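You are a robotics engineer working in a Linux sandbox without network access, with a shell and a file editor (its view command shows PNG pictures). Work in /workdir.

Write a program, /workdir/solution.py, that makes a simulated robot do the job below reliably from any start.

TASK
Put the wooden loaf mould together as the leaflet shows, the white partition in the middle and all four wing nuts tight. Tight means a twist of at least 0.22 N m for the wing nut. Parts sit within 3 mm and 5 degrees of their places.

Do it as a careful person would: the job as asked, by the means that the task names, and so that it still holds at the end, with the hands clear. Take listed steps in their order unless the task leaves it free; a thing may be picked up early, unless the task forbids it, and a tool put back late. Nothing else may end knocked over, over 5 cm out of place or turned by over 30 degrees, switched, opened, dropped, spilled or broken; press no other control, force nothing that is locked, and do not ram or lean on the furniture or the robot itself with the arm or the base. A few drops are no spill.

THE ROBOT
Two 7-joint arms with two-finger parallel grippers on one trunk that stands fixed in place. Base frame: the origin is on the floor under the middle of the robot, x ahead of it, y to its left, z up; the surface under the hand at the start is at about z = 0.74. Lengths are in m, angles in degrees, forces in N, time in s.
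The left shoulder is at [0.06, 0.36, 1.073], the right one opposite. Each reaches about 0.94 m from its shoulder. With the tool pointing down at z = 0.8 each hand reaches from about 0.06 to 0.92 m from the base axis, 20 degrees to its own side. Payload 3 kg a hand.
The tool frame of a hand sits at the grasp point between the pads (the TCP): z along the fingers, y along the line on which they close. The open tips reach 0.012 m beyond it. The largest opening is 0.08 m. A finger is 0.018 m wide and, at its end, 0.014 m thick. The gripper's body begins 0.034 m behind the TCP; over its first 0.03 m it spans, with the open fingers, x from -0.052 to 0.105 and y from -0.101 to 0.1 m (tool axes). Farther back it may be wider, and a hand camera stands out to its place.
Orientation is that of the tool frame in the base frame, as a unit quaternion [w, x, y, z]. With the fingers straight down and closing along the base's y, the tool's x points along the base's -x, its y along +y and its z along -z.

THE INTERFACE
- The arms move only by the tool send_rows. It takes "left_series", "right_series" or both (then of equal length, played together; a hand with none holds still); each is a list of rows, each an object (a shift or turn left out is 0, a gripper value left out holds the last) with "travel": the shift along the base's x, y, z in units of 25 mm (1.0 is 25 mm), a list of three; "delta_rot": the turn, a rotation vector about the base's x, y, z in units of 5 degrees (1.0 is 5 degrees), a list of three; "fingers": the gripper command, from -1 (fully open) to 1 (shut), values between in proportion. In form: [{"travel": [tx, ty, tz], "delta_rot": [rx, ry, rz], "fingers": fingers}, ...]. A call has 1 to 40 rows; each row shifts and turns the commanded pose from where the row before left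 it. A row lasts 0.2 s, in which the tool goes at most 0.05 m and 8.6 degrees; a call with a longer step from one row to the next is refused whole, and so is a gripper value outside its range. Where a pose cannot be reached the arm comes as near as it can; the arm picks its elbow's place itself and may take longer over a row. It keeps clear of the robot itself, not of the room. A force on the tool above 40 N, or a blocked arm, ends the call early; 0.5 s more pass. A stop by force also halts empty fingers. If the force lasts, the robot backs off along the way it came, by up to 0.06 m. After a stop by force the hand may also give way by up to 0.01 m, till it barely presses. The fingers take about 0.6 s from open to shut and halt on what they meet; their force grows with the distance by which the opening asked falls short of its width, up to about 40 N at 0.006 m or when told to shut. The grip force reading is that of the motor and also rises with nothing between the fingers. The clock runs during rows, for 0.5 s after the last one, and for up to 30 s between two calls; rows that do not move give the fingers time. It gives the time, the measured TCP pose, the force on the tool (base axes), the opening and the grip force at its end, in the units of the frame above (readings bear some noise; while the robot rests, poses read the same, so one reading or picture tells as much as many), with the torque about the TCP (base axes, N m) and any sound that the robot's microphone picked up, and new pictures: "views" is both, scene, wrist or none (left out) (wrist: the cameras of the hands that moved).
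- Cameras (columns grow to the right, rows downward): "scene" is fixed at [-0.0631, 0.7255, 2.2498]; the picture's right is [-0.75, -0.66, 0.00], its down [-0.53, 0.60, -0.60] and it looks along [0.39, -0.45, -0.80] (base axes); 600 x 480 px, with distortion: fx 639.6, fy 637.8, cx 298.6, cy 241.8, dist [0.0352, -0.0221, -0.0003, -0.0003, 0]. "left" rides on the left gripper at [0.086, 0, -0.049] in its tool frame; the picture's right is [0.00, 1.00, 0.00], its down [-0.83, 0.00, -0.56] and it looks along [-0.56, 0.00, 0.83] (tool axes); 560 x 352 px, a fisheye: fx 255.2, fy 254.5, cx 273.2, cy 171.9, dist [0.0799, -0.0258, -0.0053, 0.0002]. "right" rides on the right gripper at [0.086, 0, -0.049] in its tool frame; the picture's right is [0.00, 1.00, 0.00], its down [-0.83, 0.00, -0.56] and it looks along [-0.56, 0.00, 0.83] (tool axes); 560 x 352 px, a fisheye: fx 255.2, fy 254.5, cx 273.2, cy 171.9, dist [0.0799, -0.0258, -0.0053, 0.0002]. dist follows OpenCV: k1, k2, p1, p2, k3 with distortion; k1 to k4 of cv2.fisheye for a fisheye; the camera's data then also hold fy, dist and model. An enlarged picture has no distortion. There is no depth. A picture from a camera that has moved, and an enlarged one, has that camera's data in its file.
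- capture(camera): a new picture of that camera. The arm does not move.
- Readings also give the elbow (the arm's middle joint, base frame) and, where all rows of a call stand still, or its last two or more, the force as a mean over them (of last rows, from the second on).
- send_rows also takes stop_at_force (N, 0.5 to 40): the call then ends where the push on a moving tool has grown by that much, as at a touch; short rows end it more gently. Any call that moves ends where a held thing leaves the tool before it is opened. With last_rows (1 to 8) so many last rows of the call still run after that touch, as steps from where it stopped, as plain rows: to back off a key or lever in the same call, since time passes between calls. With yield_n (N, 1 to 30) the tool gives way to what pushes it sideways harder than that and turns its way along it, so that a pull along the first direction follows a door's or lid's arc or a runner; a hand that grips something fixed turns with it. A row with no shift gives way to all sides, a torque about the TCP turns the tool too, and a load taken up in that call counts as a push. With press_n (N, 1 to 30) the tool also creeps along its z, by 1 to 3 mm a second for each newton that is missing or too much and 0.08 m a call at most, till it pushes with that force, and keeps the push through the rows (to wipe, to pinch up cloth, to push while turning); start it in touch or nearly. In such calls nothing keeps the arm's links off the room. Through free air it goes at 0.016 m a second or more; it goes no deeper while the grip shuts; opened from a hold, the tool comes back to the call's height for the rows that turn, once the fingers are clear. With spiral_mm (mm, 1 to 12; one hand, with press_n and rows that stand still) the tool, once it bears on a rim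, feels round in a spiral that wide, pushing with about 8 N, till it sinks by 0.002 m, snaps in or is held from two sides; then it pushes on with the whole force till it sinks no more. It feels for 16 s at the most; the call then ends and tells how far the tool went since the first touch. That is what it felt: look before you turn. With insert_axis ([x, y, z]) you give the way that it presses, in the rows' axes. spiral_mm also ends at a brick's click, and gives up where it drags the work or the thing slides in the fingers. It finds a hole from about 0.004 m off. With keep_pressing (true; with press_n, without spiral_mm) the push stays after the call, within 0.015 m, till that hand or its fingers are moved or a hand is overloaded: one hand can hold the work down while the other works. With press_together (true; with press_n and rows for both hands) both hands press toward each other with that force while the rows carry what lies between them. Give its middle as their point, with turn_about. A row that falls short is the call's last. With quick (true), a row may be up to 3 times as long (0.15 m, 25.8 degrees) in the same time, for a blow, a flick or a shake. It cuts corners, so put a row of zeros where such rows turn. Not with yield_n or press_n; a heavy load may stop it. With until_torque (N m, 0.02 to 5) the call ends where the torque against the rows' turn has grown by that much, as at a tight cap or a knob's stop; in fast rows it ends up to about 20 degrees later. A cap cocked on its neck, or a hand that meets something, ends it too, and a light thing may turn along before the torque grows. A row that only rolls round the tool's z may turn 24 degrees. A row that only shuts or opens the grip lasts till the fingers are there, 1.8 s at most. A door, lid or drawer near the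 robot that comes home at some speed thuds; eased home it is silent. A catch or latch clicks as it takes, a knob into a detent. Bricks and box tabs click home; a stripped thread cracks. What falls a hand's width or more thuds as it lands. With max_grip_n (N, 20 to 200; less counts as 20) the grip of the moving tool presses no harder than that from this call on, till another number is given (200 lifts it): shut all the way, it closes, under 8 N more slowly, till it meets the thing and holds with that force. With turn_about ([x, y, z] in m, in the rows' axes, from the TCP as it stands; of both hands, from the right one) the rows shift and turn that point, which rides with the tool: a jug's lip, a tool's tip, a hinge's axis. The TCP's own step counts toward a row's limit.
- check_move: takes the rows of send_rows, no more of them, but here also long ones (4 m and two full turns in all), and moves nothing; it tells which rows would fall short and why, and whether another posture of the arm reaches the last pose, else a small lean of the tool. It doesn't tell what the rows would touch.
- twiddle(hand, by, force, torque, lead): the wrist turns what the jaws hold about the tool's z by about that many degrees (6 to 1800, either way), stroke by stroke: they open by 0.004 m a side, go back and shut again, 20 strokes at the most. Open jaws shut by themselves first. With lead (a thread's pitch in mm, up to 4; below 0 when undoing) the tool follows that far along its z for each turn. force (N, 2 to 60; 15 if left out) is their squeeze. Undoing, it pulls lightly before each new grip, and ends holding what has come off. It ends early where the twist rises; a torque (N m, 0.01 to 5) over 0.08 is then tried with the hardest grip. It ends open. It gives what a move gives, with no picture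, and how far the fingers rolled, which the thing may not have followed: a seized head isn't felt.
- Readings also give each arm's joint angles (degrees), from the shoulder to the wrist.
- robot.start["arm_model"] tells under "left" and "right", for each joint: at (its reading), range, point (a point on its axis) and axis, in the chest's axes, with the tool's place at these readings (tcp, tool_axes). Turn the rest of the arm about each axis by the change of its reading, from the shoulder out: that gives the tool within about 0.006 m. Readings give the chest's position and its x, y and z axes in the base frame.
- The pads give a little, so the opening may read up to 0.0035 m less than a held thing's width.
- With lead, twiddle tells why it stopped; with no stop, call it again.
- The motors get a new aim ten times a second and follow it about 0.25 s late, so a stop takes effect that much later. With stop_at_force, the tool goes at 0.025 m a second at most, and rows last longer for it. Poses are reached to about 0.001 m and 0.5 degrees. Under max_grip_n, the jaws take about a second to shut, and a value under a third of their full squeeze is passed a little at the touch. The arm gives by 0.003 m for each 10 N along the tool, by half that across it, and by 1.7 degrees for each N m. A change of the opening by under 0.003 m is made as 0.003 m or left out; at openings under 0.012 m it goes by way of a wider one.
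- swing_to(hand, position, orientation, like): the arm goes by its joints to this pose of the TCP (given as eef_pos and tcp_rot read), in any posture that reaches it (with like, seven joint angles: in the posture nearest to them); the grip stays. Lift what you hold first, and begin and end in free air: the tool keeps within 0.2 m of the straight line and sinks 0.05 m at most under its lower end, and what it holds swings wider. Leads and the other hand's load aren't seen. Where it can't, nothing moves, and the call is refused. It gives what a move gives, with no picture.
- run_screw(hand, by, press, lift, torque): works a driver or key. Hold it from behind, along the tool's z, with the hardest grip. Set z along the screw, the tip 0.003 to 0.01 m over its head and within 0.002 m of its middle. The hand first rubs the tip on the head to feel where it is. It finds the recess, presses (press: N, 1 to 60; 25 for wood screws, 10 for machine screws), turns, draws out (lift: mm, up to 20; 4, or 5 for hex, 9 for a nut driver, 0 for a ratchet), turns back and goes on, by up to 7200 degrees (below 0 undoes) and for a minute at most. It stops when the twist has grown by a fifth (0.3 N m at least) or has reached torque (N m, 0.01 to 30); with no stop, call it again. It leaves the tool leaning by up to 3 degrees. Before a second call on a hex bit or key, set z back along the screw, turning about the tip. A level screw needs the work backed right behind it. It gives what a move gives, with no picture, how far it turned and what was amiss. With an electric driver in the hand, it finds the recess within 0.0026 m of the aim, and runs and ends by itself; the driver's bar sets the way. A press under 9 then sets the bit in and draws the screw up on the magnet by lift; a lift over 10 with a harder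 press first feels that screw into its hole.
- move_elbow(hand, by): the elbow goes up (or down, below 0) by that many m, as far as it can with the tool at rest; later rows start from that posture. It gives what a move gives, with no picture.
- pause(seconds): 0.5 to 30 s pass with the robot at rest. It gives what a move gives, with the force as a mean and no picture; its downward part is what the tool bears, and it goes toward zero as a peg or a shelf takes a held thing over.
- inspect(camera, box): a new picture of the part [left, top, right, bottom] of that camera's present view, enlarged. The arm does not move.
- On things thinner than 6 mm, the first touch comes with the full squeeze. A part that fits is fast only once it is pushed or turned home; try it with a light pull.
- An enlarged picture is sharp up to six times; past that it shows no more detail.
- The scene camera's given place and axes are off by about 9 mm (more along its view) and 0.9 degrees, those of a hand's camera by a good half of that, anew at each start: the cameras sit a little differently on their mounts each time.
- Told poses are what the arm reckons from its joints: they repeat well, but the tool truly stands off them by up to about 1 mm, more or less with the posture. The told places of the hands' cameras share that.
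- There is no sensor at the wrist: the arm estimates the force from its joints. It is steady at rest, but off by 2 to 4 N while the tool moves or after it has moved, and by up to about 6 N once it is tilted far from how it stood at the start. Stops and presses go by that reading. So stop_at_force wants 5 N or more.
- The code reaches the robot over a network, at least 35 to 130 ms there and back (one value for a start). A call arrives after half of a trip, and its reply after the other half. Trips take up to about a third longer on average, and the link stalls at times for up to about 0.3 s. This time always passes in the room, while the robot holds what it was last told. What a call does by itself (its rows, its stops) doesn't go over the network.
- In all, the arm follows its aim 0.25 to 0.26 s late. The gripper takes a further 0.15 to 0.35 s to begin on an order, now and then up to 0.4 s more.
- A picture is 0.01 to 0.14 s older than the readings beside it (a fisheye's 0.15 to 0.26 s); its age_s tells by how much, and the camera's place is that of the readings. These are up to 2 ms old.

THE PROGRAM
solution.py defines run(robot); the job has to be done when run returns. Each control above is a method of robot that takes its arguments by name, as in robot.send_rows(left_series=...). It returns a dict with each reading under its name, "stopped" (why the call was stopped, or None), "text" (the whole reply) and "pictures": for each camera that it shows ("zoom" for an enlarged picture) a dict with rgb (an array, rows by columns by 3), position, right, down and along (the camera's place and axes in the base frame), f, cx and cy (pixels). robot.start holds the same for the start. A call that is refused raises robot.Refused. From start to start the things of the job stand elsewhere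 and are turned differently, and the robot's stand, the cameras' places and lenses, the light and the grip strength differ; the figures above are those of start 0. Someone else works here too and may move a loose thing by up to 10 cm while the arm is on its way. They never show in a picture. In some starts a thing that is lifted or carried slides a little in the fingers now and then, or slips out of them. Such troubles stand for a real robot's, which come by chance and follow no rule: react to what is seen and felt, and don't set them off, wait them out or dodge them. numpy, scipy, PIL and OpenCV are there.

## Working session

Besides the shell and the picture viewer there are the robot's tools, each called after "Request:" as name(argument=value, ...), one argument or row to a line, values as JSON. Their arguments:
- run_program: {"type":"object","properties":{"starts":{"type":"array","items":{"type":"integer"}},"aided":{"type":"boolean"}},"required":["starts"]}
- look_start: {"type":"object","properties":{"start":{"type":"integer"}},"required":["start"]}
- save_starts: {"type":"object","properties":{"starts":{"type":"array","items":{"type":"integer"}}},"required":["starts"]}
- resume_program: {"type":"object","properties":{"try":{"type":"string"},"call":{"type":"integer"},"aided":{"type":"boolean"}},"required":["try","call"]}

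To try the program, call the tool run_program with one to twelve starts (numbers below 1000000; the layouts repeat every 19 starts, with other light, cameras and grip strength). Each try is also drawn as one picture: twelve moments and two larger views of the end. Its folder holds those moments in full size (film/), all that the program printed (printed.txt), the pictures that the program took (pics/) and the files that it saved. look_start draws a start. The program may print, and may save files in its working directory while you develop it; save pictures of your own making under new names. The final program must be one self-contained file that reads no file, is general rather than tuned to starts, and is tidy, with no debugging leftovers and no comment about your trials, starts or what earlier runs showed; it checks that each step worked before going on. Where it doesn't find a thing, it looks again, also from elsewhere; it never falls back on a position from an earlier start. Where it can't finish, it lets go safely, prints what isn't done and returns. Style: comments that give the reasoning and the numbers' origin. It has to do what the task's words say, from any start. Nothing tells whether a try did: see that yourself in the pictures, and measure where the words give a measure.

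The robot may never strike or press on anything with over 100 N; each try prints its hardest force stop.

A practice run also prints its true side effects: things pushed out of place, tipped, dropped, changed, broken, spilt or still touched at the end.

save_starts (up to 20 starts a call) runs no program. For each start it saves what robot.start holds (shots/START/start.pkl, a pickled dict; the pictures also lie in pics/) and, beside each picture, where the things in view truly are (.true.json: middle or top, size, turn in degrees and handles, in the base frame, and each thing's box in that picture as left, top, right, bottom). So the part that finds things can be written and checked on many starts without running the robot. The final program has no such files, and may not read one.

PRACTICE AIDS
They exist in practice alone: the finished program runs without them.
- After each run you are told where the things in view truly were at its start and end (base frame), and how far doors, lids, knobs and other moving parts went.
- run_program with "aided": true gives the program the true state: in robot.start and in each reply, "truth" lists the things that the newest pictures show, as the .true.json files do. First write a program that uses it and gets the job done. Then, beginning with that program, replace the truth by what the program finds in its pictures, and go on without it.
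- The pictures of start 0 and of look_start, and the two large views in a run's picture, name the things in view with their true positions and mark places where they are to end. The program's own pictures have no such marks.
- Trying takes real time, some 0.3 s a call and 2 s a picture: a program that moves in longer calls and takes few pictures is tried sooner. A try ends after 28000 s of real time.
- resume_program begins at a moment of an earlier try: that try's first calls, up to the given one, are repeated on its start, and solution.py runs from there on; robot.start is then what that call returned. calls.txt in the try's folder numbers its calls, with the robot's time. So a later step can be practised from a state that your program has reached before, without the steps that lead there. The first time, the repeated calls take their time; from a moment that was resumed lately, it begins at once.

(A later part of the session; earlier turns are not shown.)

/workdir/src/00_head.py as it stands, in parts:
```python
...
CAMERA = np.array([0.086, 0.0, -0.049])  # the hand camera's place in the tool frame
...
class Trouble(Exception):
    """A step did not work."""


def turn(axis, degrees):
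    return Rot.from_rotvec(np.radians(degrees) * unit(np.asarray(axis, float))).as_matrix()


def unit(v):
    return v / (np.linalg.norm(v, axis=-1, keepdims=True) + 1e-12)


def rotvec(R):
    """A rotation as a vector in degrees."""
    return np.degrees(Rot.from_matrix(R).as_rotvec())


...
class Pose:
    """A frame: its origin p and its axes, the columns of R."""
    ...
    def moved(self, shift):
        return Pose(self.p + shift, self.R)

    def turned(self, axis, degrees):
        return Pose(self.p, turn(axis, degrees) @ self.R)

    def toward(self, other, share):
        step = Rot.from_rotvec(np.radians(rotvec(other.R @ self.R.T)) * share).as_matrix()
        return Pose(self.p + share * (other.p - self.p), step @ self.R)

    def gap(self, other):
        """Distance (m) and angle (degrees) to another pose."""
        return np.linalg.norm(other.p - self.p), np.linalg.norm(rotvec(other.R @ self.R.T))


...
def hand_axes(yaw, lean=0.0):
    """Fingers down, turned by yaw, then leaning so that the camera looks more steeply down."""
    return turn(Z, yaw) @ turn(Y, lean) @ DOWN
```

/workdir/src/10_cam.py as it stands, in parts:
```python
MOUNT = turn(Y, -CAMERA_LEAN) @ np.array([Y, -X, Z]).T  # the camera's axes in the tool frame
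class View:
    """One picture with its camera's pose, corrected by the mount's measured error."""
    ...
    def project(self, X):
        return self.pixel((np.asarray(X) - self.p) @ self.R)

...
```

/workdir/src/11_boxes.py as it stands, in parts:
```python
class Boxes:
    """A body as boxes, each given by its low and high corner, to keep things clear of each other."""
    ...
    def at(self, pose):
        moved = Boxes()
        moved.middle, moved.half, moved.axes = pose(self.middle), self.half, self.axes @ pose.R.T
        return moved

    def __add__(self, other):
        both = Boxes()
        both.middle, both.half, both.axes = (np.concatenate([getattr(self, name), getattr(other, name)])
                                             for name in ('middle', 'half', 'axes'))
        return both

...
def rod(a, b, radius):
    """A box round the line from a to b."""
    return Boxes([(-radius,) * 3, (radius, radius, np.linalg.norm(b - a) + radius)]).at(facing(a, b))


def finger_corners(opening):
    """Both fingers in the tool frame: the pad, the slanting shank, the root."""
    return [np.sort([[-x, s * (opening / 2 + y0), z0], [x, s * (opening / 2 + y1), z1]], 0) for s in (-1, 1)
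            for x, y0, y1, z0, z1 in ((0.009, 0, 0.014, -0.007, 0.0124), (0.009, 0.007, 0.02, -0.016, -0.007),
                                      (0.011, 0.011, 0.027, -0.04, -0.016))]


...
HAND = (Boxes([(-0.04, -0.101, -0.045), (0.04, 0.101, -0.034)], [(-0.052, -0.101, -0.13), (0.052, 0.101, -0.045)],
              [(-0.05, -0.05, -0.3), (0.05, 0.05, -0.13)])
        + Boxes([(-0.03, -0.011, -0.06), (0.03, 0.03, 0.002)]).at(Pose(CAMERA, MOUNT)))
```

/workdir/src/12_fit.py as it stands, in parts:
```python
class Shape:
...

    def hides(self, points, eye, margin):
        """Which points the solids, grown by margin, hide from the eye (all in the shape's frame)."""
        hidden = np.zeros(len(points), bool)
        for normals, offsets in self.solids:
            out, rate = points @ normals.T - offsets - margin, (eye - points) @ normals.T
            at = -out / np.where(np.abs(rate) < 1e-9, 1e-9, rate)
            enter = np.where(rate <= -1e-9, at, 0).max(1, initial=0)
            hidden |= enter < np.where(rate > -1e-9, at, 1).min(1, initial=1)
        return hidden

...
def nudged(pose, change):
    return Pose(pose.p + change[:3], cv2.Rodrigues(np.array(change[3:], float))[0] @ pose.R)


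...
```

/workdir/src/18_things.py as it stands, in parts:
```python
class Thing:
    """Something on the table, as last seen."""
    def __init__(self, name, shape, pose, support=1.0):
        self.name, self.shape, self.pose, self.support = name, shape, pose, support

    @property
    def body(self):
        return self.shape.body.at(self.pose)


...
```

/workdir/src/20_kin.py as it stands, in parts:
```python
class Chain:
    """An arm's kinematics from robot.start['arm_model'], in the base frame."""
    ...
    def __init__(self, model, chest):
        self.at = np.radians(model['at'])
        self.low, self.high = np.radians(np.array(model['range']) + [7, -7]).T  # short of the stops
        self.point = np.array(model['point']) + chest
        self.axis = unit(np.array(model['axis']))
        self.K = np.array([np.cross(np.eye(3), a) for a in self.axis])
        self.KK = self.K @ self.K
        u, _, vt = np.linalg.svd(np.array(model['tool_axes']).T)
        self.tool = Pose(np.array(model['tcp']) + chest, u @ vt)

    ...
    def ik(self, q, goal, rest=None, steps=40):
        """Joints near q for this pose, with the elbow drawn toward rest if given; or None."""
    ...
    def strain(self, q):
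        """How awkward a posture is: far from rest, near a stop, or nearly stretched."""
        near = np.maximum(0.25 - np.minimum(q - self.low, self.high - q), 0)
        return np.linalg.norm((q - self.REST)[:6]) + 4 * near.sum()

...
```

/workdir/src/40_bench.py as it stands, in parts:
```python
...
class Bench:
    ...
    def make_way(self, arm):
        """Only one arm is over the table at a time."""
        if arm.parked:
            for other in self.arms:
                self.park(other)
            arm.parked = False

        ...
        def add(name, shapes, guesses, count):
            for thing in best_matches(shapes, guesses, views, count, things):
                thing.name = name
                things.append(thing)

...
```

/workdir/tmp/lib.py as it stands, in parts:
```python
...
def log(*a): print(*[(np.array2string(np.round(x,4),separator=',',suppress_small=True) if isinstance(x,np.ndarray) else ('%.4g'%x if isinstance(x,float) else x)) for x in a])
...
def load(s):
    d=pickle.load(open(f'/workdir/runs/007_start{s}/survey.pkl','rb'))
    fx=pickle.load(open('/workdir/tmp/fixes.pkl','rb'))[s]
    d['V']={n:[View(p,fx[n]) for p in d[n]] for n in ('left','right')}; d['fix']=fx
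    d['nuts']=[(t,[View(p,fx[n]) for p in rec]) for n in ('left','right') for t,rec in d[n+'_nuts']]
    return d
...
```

View /workdir/tmp/a.png

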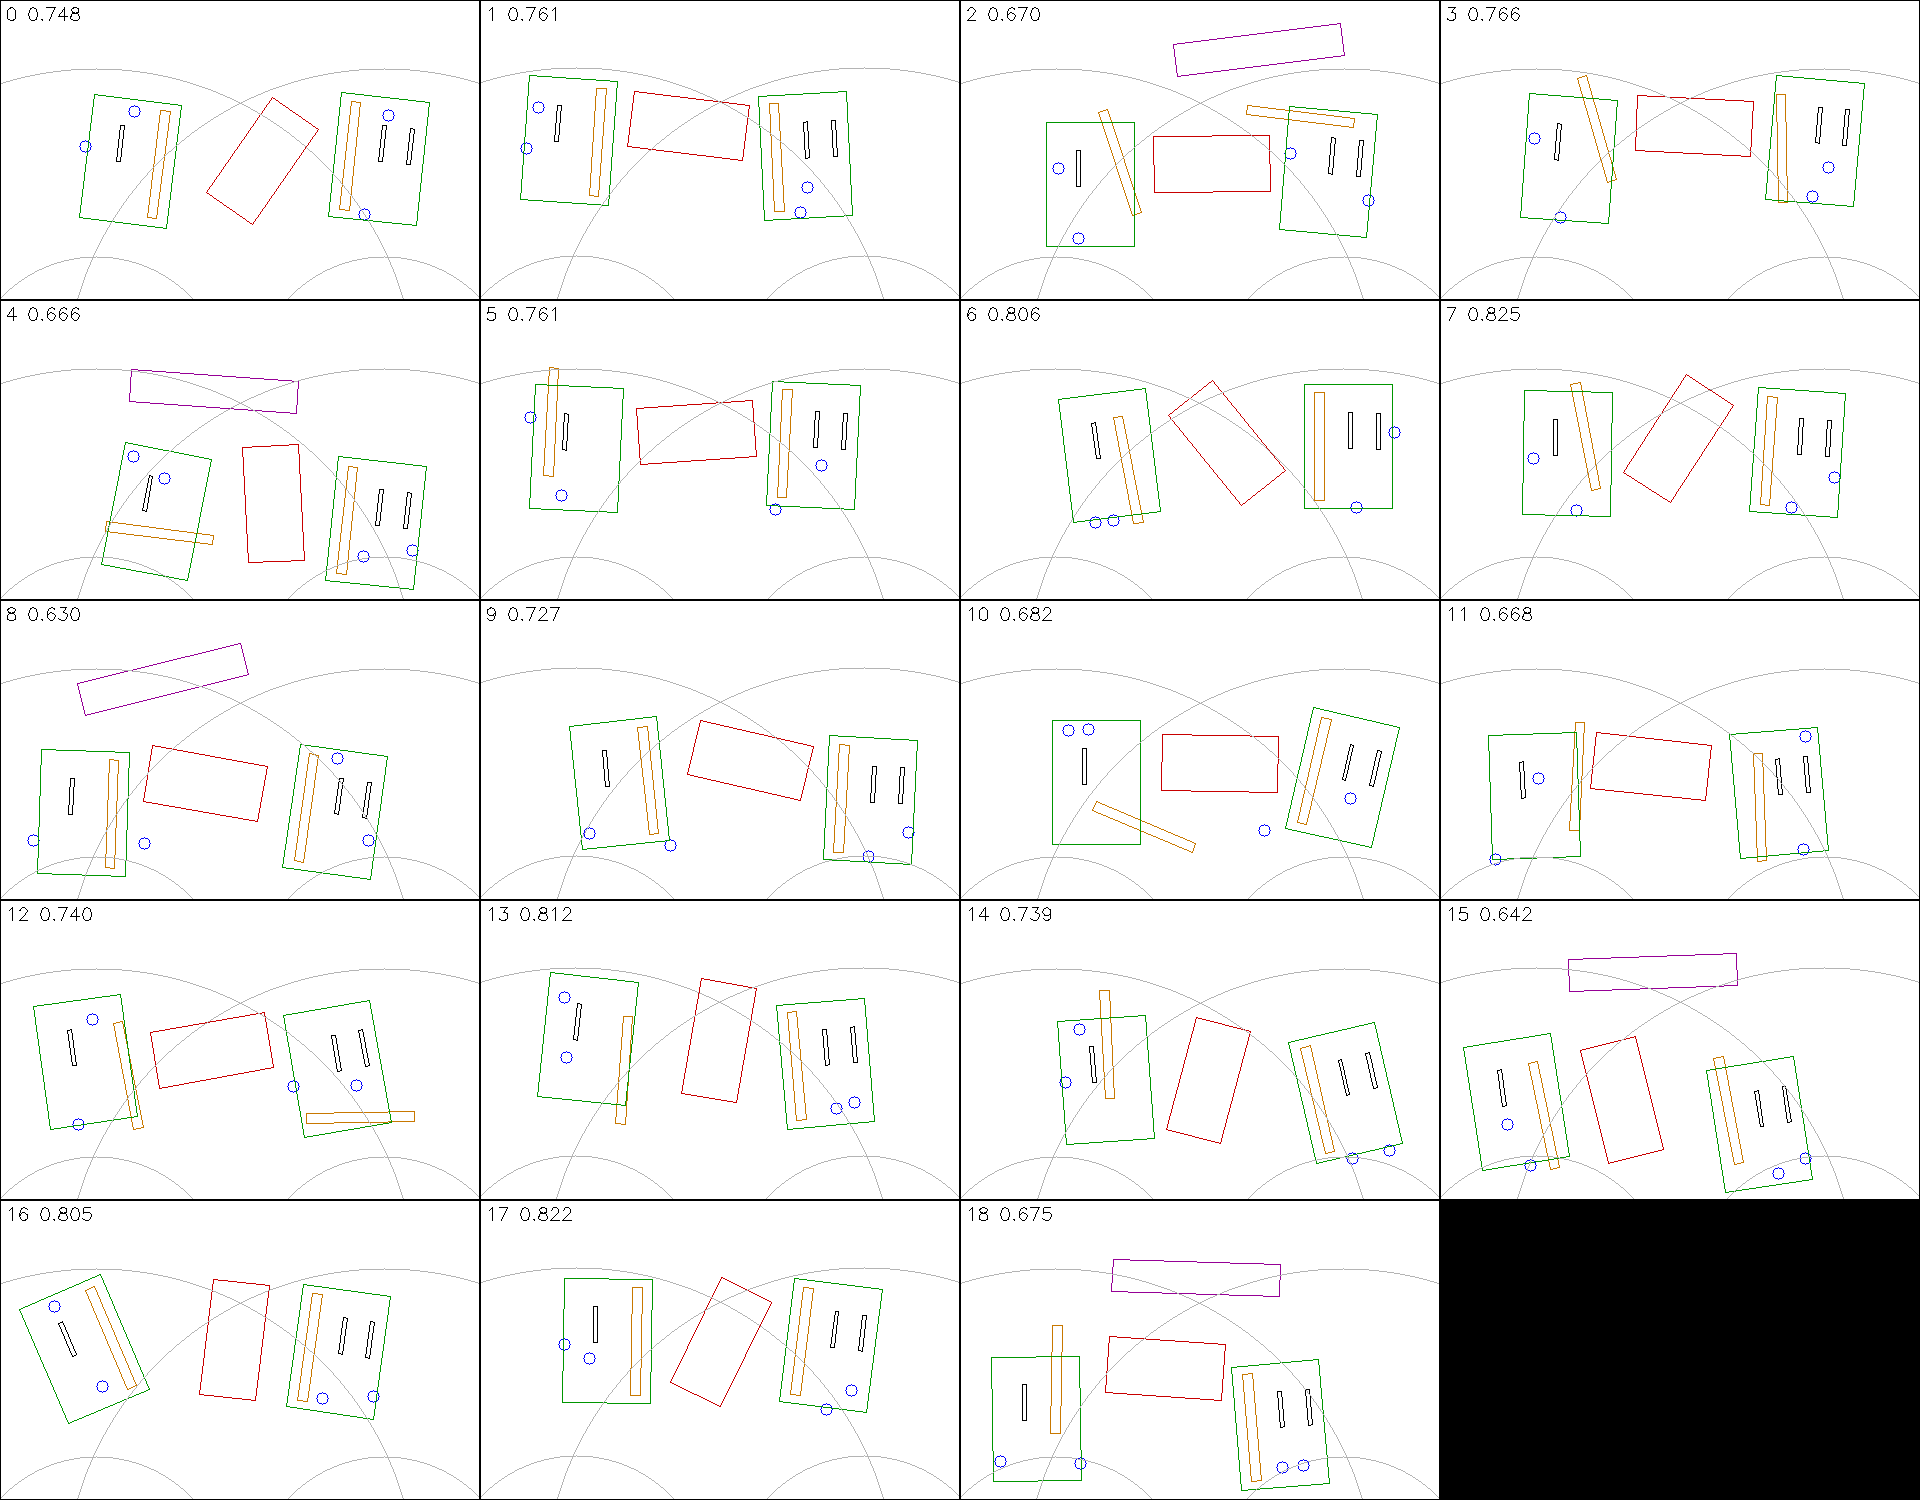

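```bash
cd /workdir; cp -r src tmp/src_016; python3 - <<'EOF'
import re
def sub(f,a,b):
    s=open(f).read(); assert s.count(a)==1,(f,a,s.count(a)); open(f,'w').write(s.replace(a,b))
sub('src/20_kin.py',"""        self.low, self.high = np.radians(np.array(model['range']) + [7, -7]).T  # short of the stops
""","""        short = np.outer([7, 7, 7, 2, 7, 7, 7], [1, -1])  # of the stops; near things need the elbow's whole fold
        self.low, self.high = np.radians(model['range'] + short).T
""")
sub('src/20_kin.py',"""u @ vt)

    def fk""","""u @ vt)
        self.clockwise = np.sign(self.axis[6] @ self.tool.R[:, 2])  # the last joint's way, seen along the fingers

    def fk""")
sub('src/11_boxes.py',"""    def __add__(self""","""    def widened(self, by):
        \"\"\"Upright boxes, made wider to all sides but no higher.\"\"\"
        wide = self.at(Pose())
        wide.half = self.half + [by, by, 0]
        return wide

    def __add__(self""")
sub('src/12_fit.py',"""    def hides(self""","""    def add(self, other, pose):
        \"\"\"Take in another shape that stands upright at this pose.\"\"\"
        self.marks = np.r_[self.marks, other.marks @ pose.R.T + np.outer([1, 0, 0, 0], pose.p)]
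        self.cones += [(pose(foot), *sizes) for foot, *sizes in other.cones]
        self.solids += [(n @ pose.R.T, offsets + n @ pose.R.T @ pose.p) for n, offsets in other.solids]
        self.body += other.body.at(pose)

    def hides(self""")
EOF
cat > src/30_arm.py <<'EOF'


NEAREST, FARTHEST = 0.35, 0.785  # how far from its shoulder a hand works with ease, fingers down


class Arm:
    """One arm with its gripper and camera."""
    def __init__(self, bench, name):
        self.bench, self.robot, self.name = bench, bench.robot, name
        start = self.robot.start
        self.chain = Chain(start['arm_model'][name], np.array(start['chest position']))
        self.sign = 1 if name == 'left' else -1
        self.fix = np.zeros(6)  # the camera mount's error
        self.load, self.hold = None, None  # what it carries, and that thing's pose in the tool frame
        self.aim, self.parked = self.pose, False

    def read(self, what):
        return np.array(self.bench.state[f'{self.name}_{what}'], float)

    @property
    def pose(self):
        w, x, y, z = self.read('tcp_rot')
        return Pose(self.read('eef_pos'), Rot.from_quat([x, y, z, w]).as_matrix())

    @property
    def q(self):
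        return np.radians(self.read('joint angles'))

    @property
    def opening(self):
        return float(self.read('opening'))

    def stretch(self, point):
        """How far out from the shoulder a point lies; with the fingers straight down 0.805 m is the limit."""
        return np.linalg.norm((point - self.chain.point[0])[:2])

    def outward(self, point):
        return unit((point - self.chain.point[0]) * [1, 1, 0])

    def call(self, control, **arguments):
        """Work a control of the robot; gives why it was cut short, or None."""
        self.bench.state = getattr(self.robot, control)(**arguments)
        stopped = self.bench.state['stopped']
        if stopped:
            self.aim = self.pose
        if self.load and (self.opening < 0.003 or 'left the tool' in (stopped or '')):
            lost, self.load = self.load, None
            raise Lost(f'the {lost.name} slipped out of the fingers')
        return stopped

    def send(self, rows, **options):
        for i in range(0, len(rows), 40):
            stopped = self.call('send_rows', **{self.name + '_series': rows[i:i + 40]}, **options)
            if stopped:
                return stopped
            for one in rows[i:i + 40]:
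                self.aim = nudged(self.aim, np.r_[np.multiply(one['travel'], 0.025), np.radians(one['delta_rot']) * 5])
            # The tool lands up to 0.7 mm off the commanded pose, so a reading corrects our account only in part.
            way, swing = self.aim.gap(self.pose)
            self.aim = self.pose if way > 0.003 or swing > 1.5 else self.aim.toward(self.pose, 0.25)
        return None

    def line(self, *goals, step=0.03, spin=8.0, still=1, **options):
        """Straight moves through these poses, at most step (m) and spin (degrees) a row."""
        rows, here = [], self.aim
        for goal in goals:
            way, swing = goal.p - here.p, rotvec(goal.R @ here.R.T)
            rolls = not way.any() and np.linalg.norm(np.cross(swing, here.R[:, 2])) < 1e-6
            n = max(np.linalg.norm(way) / step, np.linalg.norm(swing) / (23 if rolls else spin))
            n = int(max(1, np.ceil(n - 1e-6)))
            rows += [row(way / n, swing / n)] * n
            here = goal
        return self.send(rows + [row()] * still, **options)

    def shift(self, by, **options):
        return self.line(self.aim.moved(by), **options)

    def roll_rows(self, degrees, pace=23):
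        """Rows that roll clockwise about the tool's own z, which may go 24 degrees a row."""
        n = int(max(1, np.ceil(abs(degrees) / pace)))
        return [row(spin=self.aim.R[:, 2] * degrees / n)] * n

    def fingers(self, opening, **options):
        return self.send([row(opening=opening)], **options)

    def swing(self, goal, q):
        x, y, z, w = Rot.from_matrix(goal.R).as_quat().tolist()
        if self.call('swing_to', hand=self.name, position=goal.p.tolist(), orientation=[w, x, y, z],
                     like=np.degrees(q).tolist()):
            raise Trouble('the arm was stopped on its way')
        self.aim = goal

    def body(self, pose, opening=None, q=None):
        """The hand with its load at this pose, and the forearm too if the joints are given."""
        body = HAND + Boxes(*finger_corners(self.opening if opening is None else opening))
        body = (body + self.load.shape.body.at(self.hold) if self.load else body).at(pose)
        if q is not None:
            joints = self.chain.fk(q)[1]
            body = body + rod(joints[3], joints[5], 0.06) + rod(joints[5], joints[6], 0.05)
        return body

    def corners(self, end, q, room):
        """Poses above a way's end that can be reached from it in a line: (level, cost, pose, joints)."""
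        need, found = min(0.018, self.body(end).gap(room) - 0.001), []
        for height in (0, 0.87, 0.92, 0.97, 1.03, 1.1):
            for out in (0, 0.05, -0.06, -0.14):
                pose = end.moved(out * self.outward(end.p) + max(height - end.p[2], 0) * Z)
                joints = self.chain.ik(q, pose)
                if joints is not None and all(self.body(end.toward(pose, t)).gap(room) >= need
                                              for t in (0.2, 0.4, 0.6, 0.8, 1)):
                    found.append((height, pose.p[2] + abs(out), pose, joints))
        return found

    def route(self, goal, q):
        """Poses that lead to the goal clear of everything: up, across and down, as low as may be.

        Across, the tool goes as the joints would, so that none meets a stop. The last joint's share
        is rolled apart, before or after, or else the arm would spread it over its elbow.
        """
        room = self.bench.room(self)
        ups, downs = self.corners(self.aim, self.q, room), self.corners(goal, q, room)
        pairs = [(up[1] + down[1], up[2:], down[2:]) for up in ups for down in downs if up[0] == down[0]]
        for _, (a, qa), (b, qb) in sorted(pairs, key=lambda pair: pair[0]):
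            roll = np.degrees(qb[6] - qa[6]) * self.chain.clockwise
            n = int(max(1, a.gap(b)[0] / 0.035, np.abs(qb - qa)[:6].max() / 0.12)) + 1
            rolls = np.linspace(0, roll, int(abs(roll) / (14 if self.load else 22)) + 2)
            needs = [min(0.018, self.body(end).gap(room) - 0.001) for end in (a, b)]
            for early in (True, False):
                joints = [np.r_[q6, (qb if early else qa)[6]] for q6 in np.linspace(qa[:6], qb[:6], n + 1)[1:-1]]
                across = [self.chain.fk(q7)[0] for q7 in joints]
                first = [a.turned(a.R[:, 2], d) for d in rolls[1:]] if early else []
                last = [] if early else [b.turned(b.R[:, 2], d - roll) for d in rolls[:-1]]
                poses, joints = first + across + last, [None] * len(first) + joints + [None] * len(last)
                if all(self.body(pose, q=q7).gap(room) >= np.interp(t, [0, 0.2, 0.8, 1], [needs[0], 0.018, 0.018, needs[1]])
                       for pose, q7, t in zip(poses, joints, np.linspace(0, 1, len(poses) + 2)[1:])):
                    # It rests a row at each corner, which the arm would cut otherwise.
                    return [a] * (1 + (a.p != self.aim.p).any()) + poses + [b] * (1 + (b.p != goal.p).any()) + [goal]
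        raise Trouble('there is no clear way for the hand')

    def travel(self, goal, q=None):
        """Go through free air to a pose well clear of things."""
        self.bench.make_way(self)
        if q is None:
            postures = self.chain.postures(goal)
            if not postures:
                raise Trouble('a pose is out of reach')
            q = min(postures, key=lambda p: self.chain.strain(p) + 0.1 * abs(p[6] - self.q[6]))
        stopped = self.line(*self.route(goal, q), step=0.045, spin=8.5, still=2)
        sunk = self.chain.fk(q)[1][3, 2] - self.read('elbow')[2]
        log('   travel', 't', self.bench.state['t'], goal.p, 'off %.1f %.1f' % (self.pose.gap(goal)[0] * 1000, self.pose.gap(goal)[1]), 'elbow %.2f sunk %.2f q7 %.0f' % (np.linalg.norm(self.read('elbow') - self.chain.fk(q)[1][3]), sunk, np.degrees(self.q - q)[6]), stopped or '')
        if stopped:
            raise Trouble('the hand was stopped on its way')
        way, swing = self.pose.gap(goal)
        if way > 0.005 or swing > 2.5:
            self.swing(goal, q)  # the arm has picked another posture and met a stop
        elif sunk > 0.04:
            self.call('move_elbow', hand=self.name, by=float(sunk))
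            log('   elbow %.2f q7 %.0f' % (np.linalg.norm(self.read('elbow') - self.chain.fk(q)[1][3]), np.degrees(self.q - q)[6]), self.bench.state['t'], self.pose.gap(goal))
            self.aim = self.pose

    def view(self, pic):
        return View(pic, self.fix, self.pose.p, self.opening)

    def rest(self):
        """Let the arm come to rest and the pictures, up to 0.26 s old, catch up with it."""
        self.call('pause', seconds=0.5)

    def look(self):
        self.rest()
        return self.view(self.robot.capture(camera=self.name)['pictures'][self.name])

    def zoom(self, points):
        """An enlarged picture round these points; a box of 58 px is the sharp six times."""
        right, down, along = (self.pose.R @ MOUNT).T
        eye = self.view(dict(self.robot.start['pictures'][self.name], right=right, down=down, along=along))
        uv = eye.project(points)
        half = np.clip(np.ptp(uv, axis=0).max(), 58, eye.h - 2) / 2
        mid = np.clip((uv.min(0) + uv.max(0)) / 2, half, np.array([eye.w, eye.h]) - half)
        box = [int(v) for v in (*(mid - half), *(mid + half))]
        return self.view(self.robot.inspect(camera=self.name, box=box)['pictures']['zoom'])


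def row(shift=(0, 0, 0), spin=(0, 0, 0), opening=None):
    """One row of send_rows from a shift (m), a turn (degrees) and an opening (m)."""
    made = {'travel': [float(v) / 0.025 for v in shift], 'delta_rot': [float(v) / 5 for v in spin]}
    if opening is not None:
        made['fingers'] = float(np.clip(1 - opening / 0.04, -1, 1))
    return made


def camera_at(place, yaw, lean):
    """The tool pose that puts the hand camera at this place."""
    axes = hand_axes(yaw, lean)
    return Pose(np.array(place) - axes @ CAMERA, axes)


def cube(middle, half):
    return middle + half * np.array([[i, j, k] for i in (-1, 1) for j in (-1, 1) for k in (-1, 1)])
EOF
python3 - <<'EOF'
def sub(f,a,b):
    s=open(f).read(); assert s.count(a)==1,(f,a,s.count(a)); open(f,'w').write(s.replace(a,b))
sub('/workdir/src/00_head.py','''    """A step did not work."""
''','''    """A step did not work."""


class Lost(Trouble):
    """A thing is not where it was, so the table has to be looked over again."""
''')
sub('/workdir/src/18_things.py','''    """Something on the table, as last seen."""
    def __init__(self, name, shape, pose, support=1.0):
        self.name, self.shape, self.pose, self.support = name, shape, pose, support
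''','''    """Something on the table, as last seen. Once it is part of the mould, seat is its pose on the base."""
    def __init__(self, name, shape, pose, support=1.0):
        self.name, self.shape, self.pose, self.support, self.seat = name, shape, pose, support, None
''')
EOF
cat tmp/t26.py | head -30; cat tmp/t32.py | head -30
```

```text
exec(open('/workdir/tmp/lib.py').read())
def surveys():
    for s in STARTS:
        d=load(s); yield s,d['V']['left']+d['V']['right']
    for s in (17,16,7,3):
        d=pickle.load(open(f'/workdir/runs/011_start{s}/e2.pkl','rb'))
        yield s,[uv_(r,d[n]['fix']) for n in ('left','right') for r in d[n]['survey']]
if __name__=='__main__':
  ims=[]
  for s,V in surveys():
    t0=time.time(); tr=truth(s)
    M={z:EdgeMap(V,z,(0.58,0),(0.33,0.6)) for z in (0.811,0.754,0.746)}
    t1=time.time(); print('start',s,round(t1-t0,1))
    def near(r,names):
        t=min([t for t in tr if any(n in t['name'] for n in names) and 'leaf' not in t['name']],key=lambda t:np.hypot(t['centre'][0]-r[0],t['centre'][1]-r[1]))
        d=np.hypot(t['centre'][0]-r[0],t['centre'][1]-r[1]); return ('%.2f*'%r[3]) if d<0.008 else ('%.2f'%r[3])
    for z,half,names,k in ((0.811,SIDE_HALF,['side'],5),(0.811,WALL_HALF,['wall','partition'],12),(0.754,(0.145,0.07),['studded'],4),(0.746,(0.155,0.11),['parts board'],5)):
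        print('  ',names[0],[near(r,names) for r in M[z].rectangles(half,k)])
    print('  ',round(time.time()-t1,1))
    if s in (0,5): ims+= [np.rot90(M[z].layers.max(0)*255,1)[:, ::-1] for z in M]
  save('a',ims,3)
exec(open('/workdir/tmp/lib.py').read())
def keep(*a): pass
class R0:
    def __init__(s,k): s.start=start(k)
for s in (4,8,10,14):
    V=[uv_(r,f) for r,f in pickle.load(open(f'/workdir/runs/015_start{s}/survey2.pkl','rb'))]
    j=Nutwork(R0(s)); W=things_of(s) if s!=4 else None
    if W is None: continue
    T=pickle.load(open(f'/workdir/runs/015_start{s}/things.pkl','rb'))
    j.things=[t for t in W if t.name in('board','leaflet')]+[Thing(n,{'side':SIDE,'base':BASE}.get(n,WALL),Pose(p,R)) for n,p,R in T if n not in('board','leaflet')]
    t0=time.time(); sp=j.spot_nuts(V,*AREA); print(time.time()-t0)
    nuts=[Thing('nut',LUMP,Pose(p-NUT_MIDDLE)) for p in sp[:4]]; j.things+=nuts
    L=NutLooks()
    for nut in nuts:
        p=nut.pose(NUT_MIDDLE); near=sorted([v for v in V if in_the_open(v,p[None]+0.004*Z,screens(j.things)).all()],key=lambda v:np.linalg.norm(v.p-p))[:5]
        fits=[fit(NUT,g,near,(0.002,0.0015,0.001),(0.004,0.004,0.004,15,15,15)) for g,_ in L.search(near,p,0.008)]
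        nut.pose=max(fits,key=lambda f:f[1])[0]; nut.shape=NUT
        fl=BOARD if nut.pose(NUT_MIDDLE)[2]>0.749 else TABLE; nut.pose=nut.pose.moved(Z*(fl-nut.pose(NUT_POINTS)[:,2].min()))
        arm=min(j.arms,key=lambda a:a.stretch(p)); t0=time.time()
        G=j.tip_grips(arm,nut,(0,-12,-20,-26,-31,-35,15,30,40,46,51)); t1=time.time()
        log(s,p,'tilt',tilt(nut.pose),[(int(round(angle(g.R[:,2],-Z)*np.sign(g.R[2,0]))),i) for g,i in G],t1-t0)
        if G:
            best=min(G,key=lambda g:min(tilt(Pose(R=hand_axes(0,l))@g[0].inv()@nut.pose) for l in range(-36,58,3)))[0]
            arm.load,arm.hold=nut,best.inv()@nut.pose
            for w in (0,88):
                t1=time.time(); pose,q=j.set_down_pose(arm,w,arm); log('    ',w,pose.p,tilt(pose@arm.hold),np.degrees(q).round(),arm.chain.strain(q),time.time()-t1)
            arm.load=None
```

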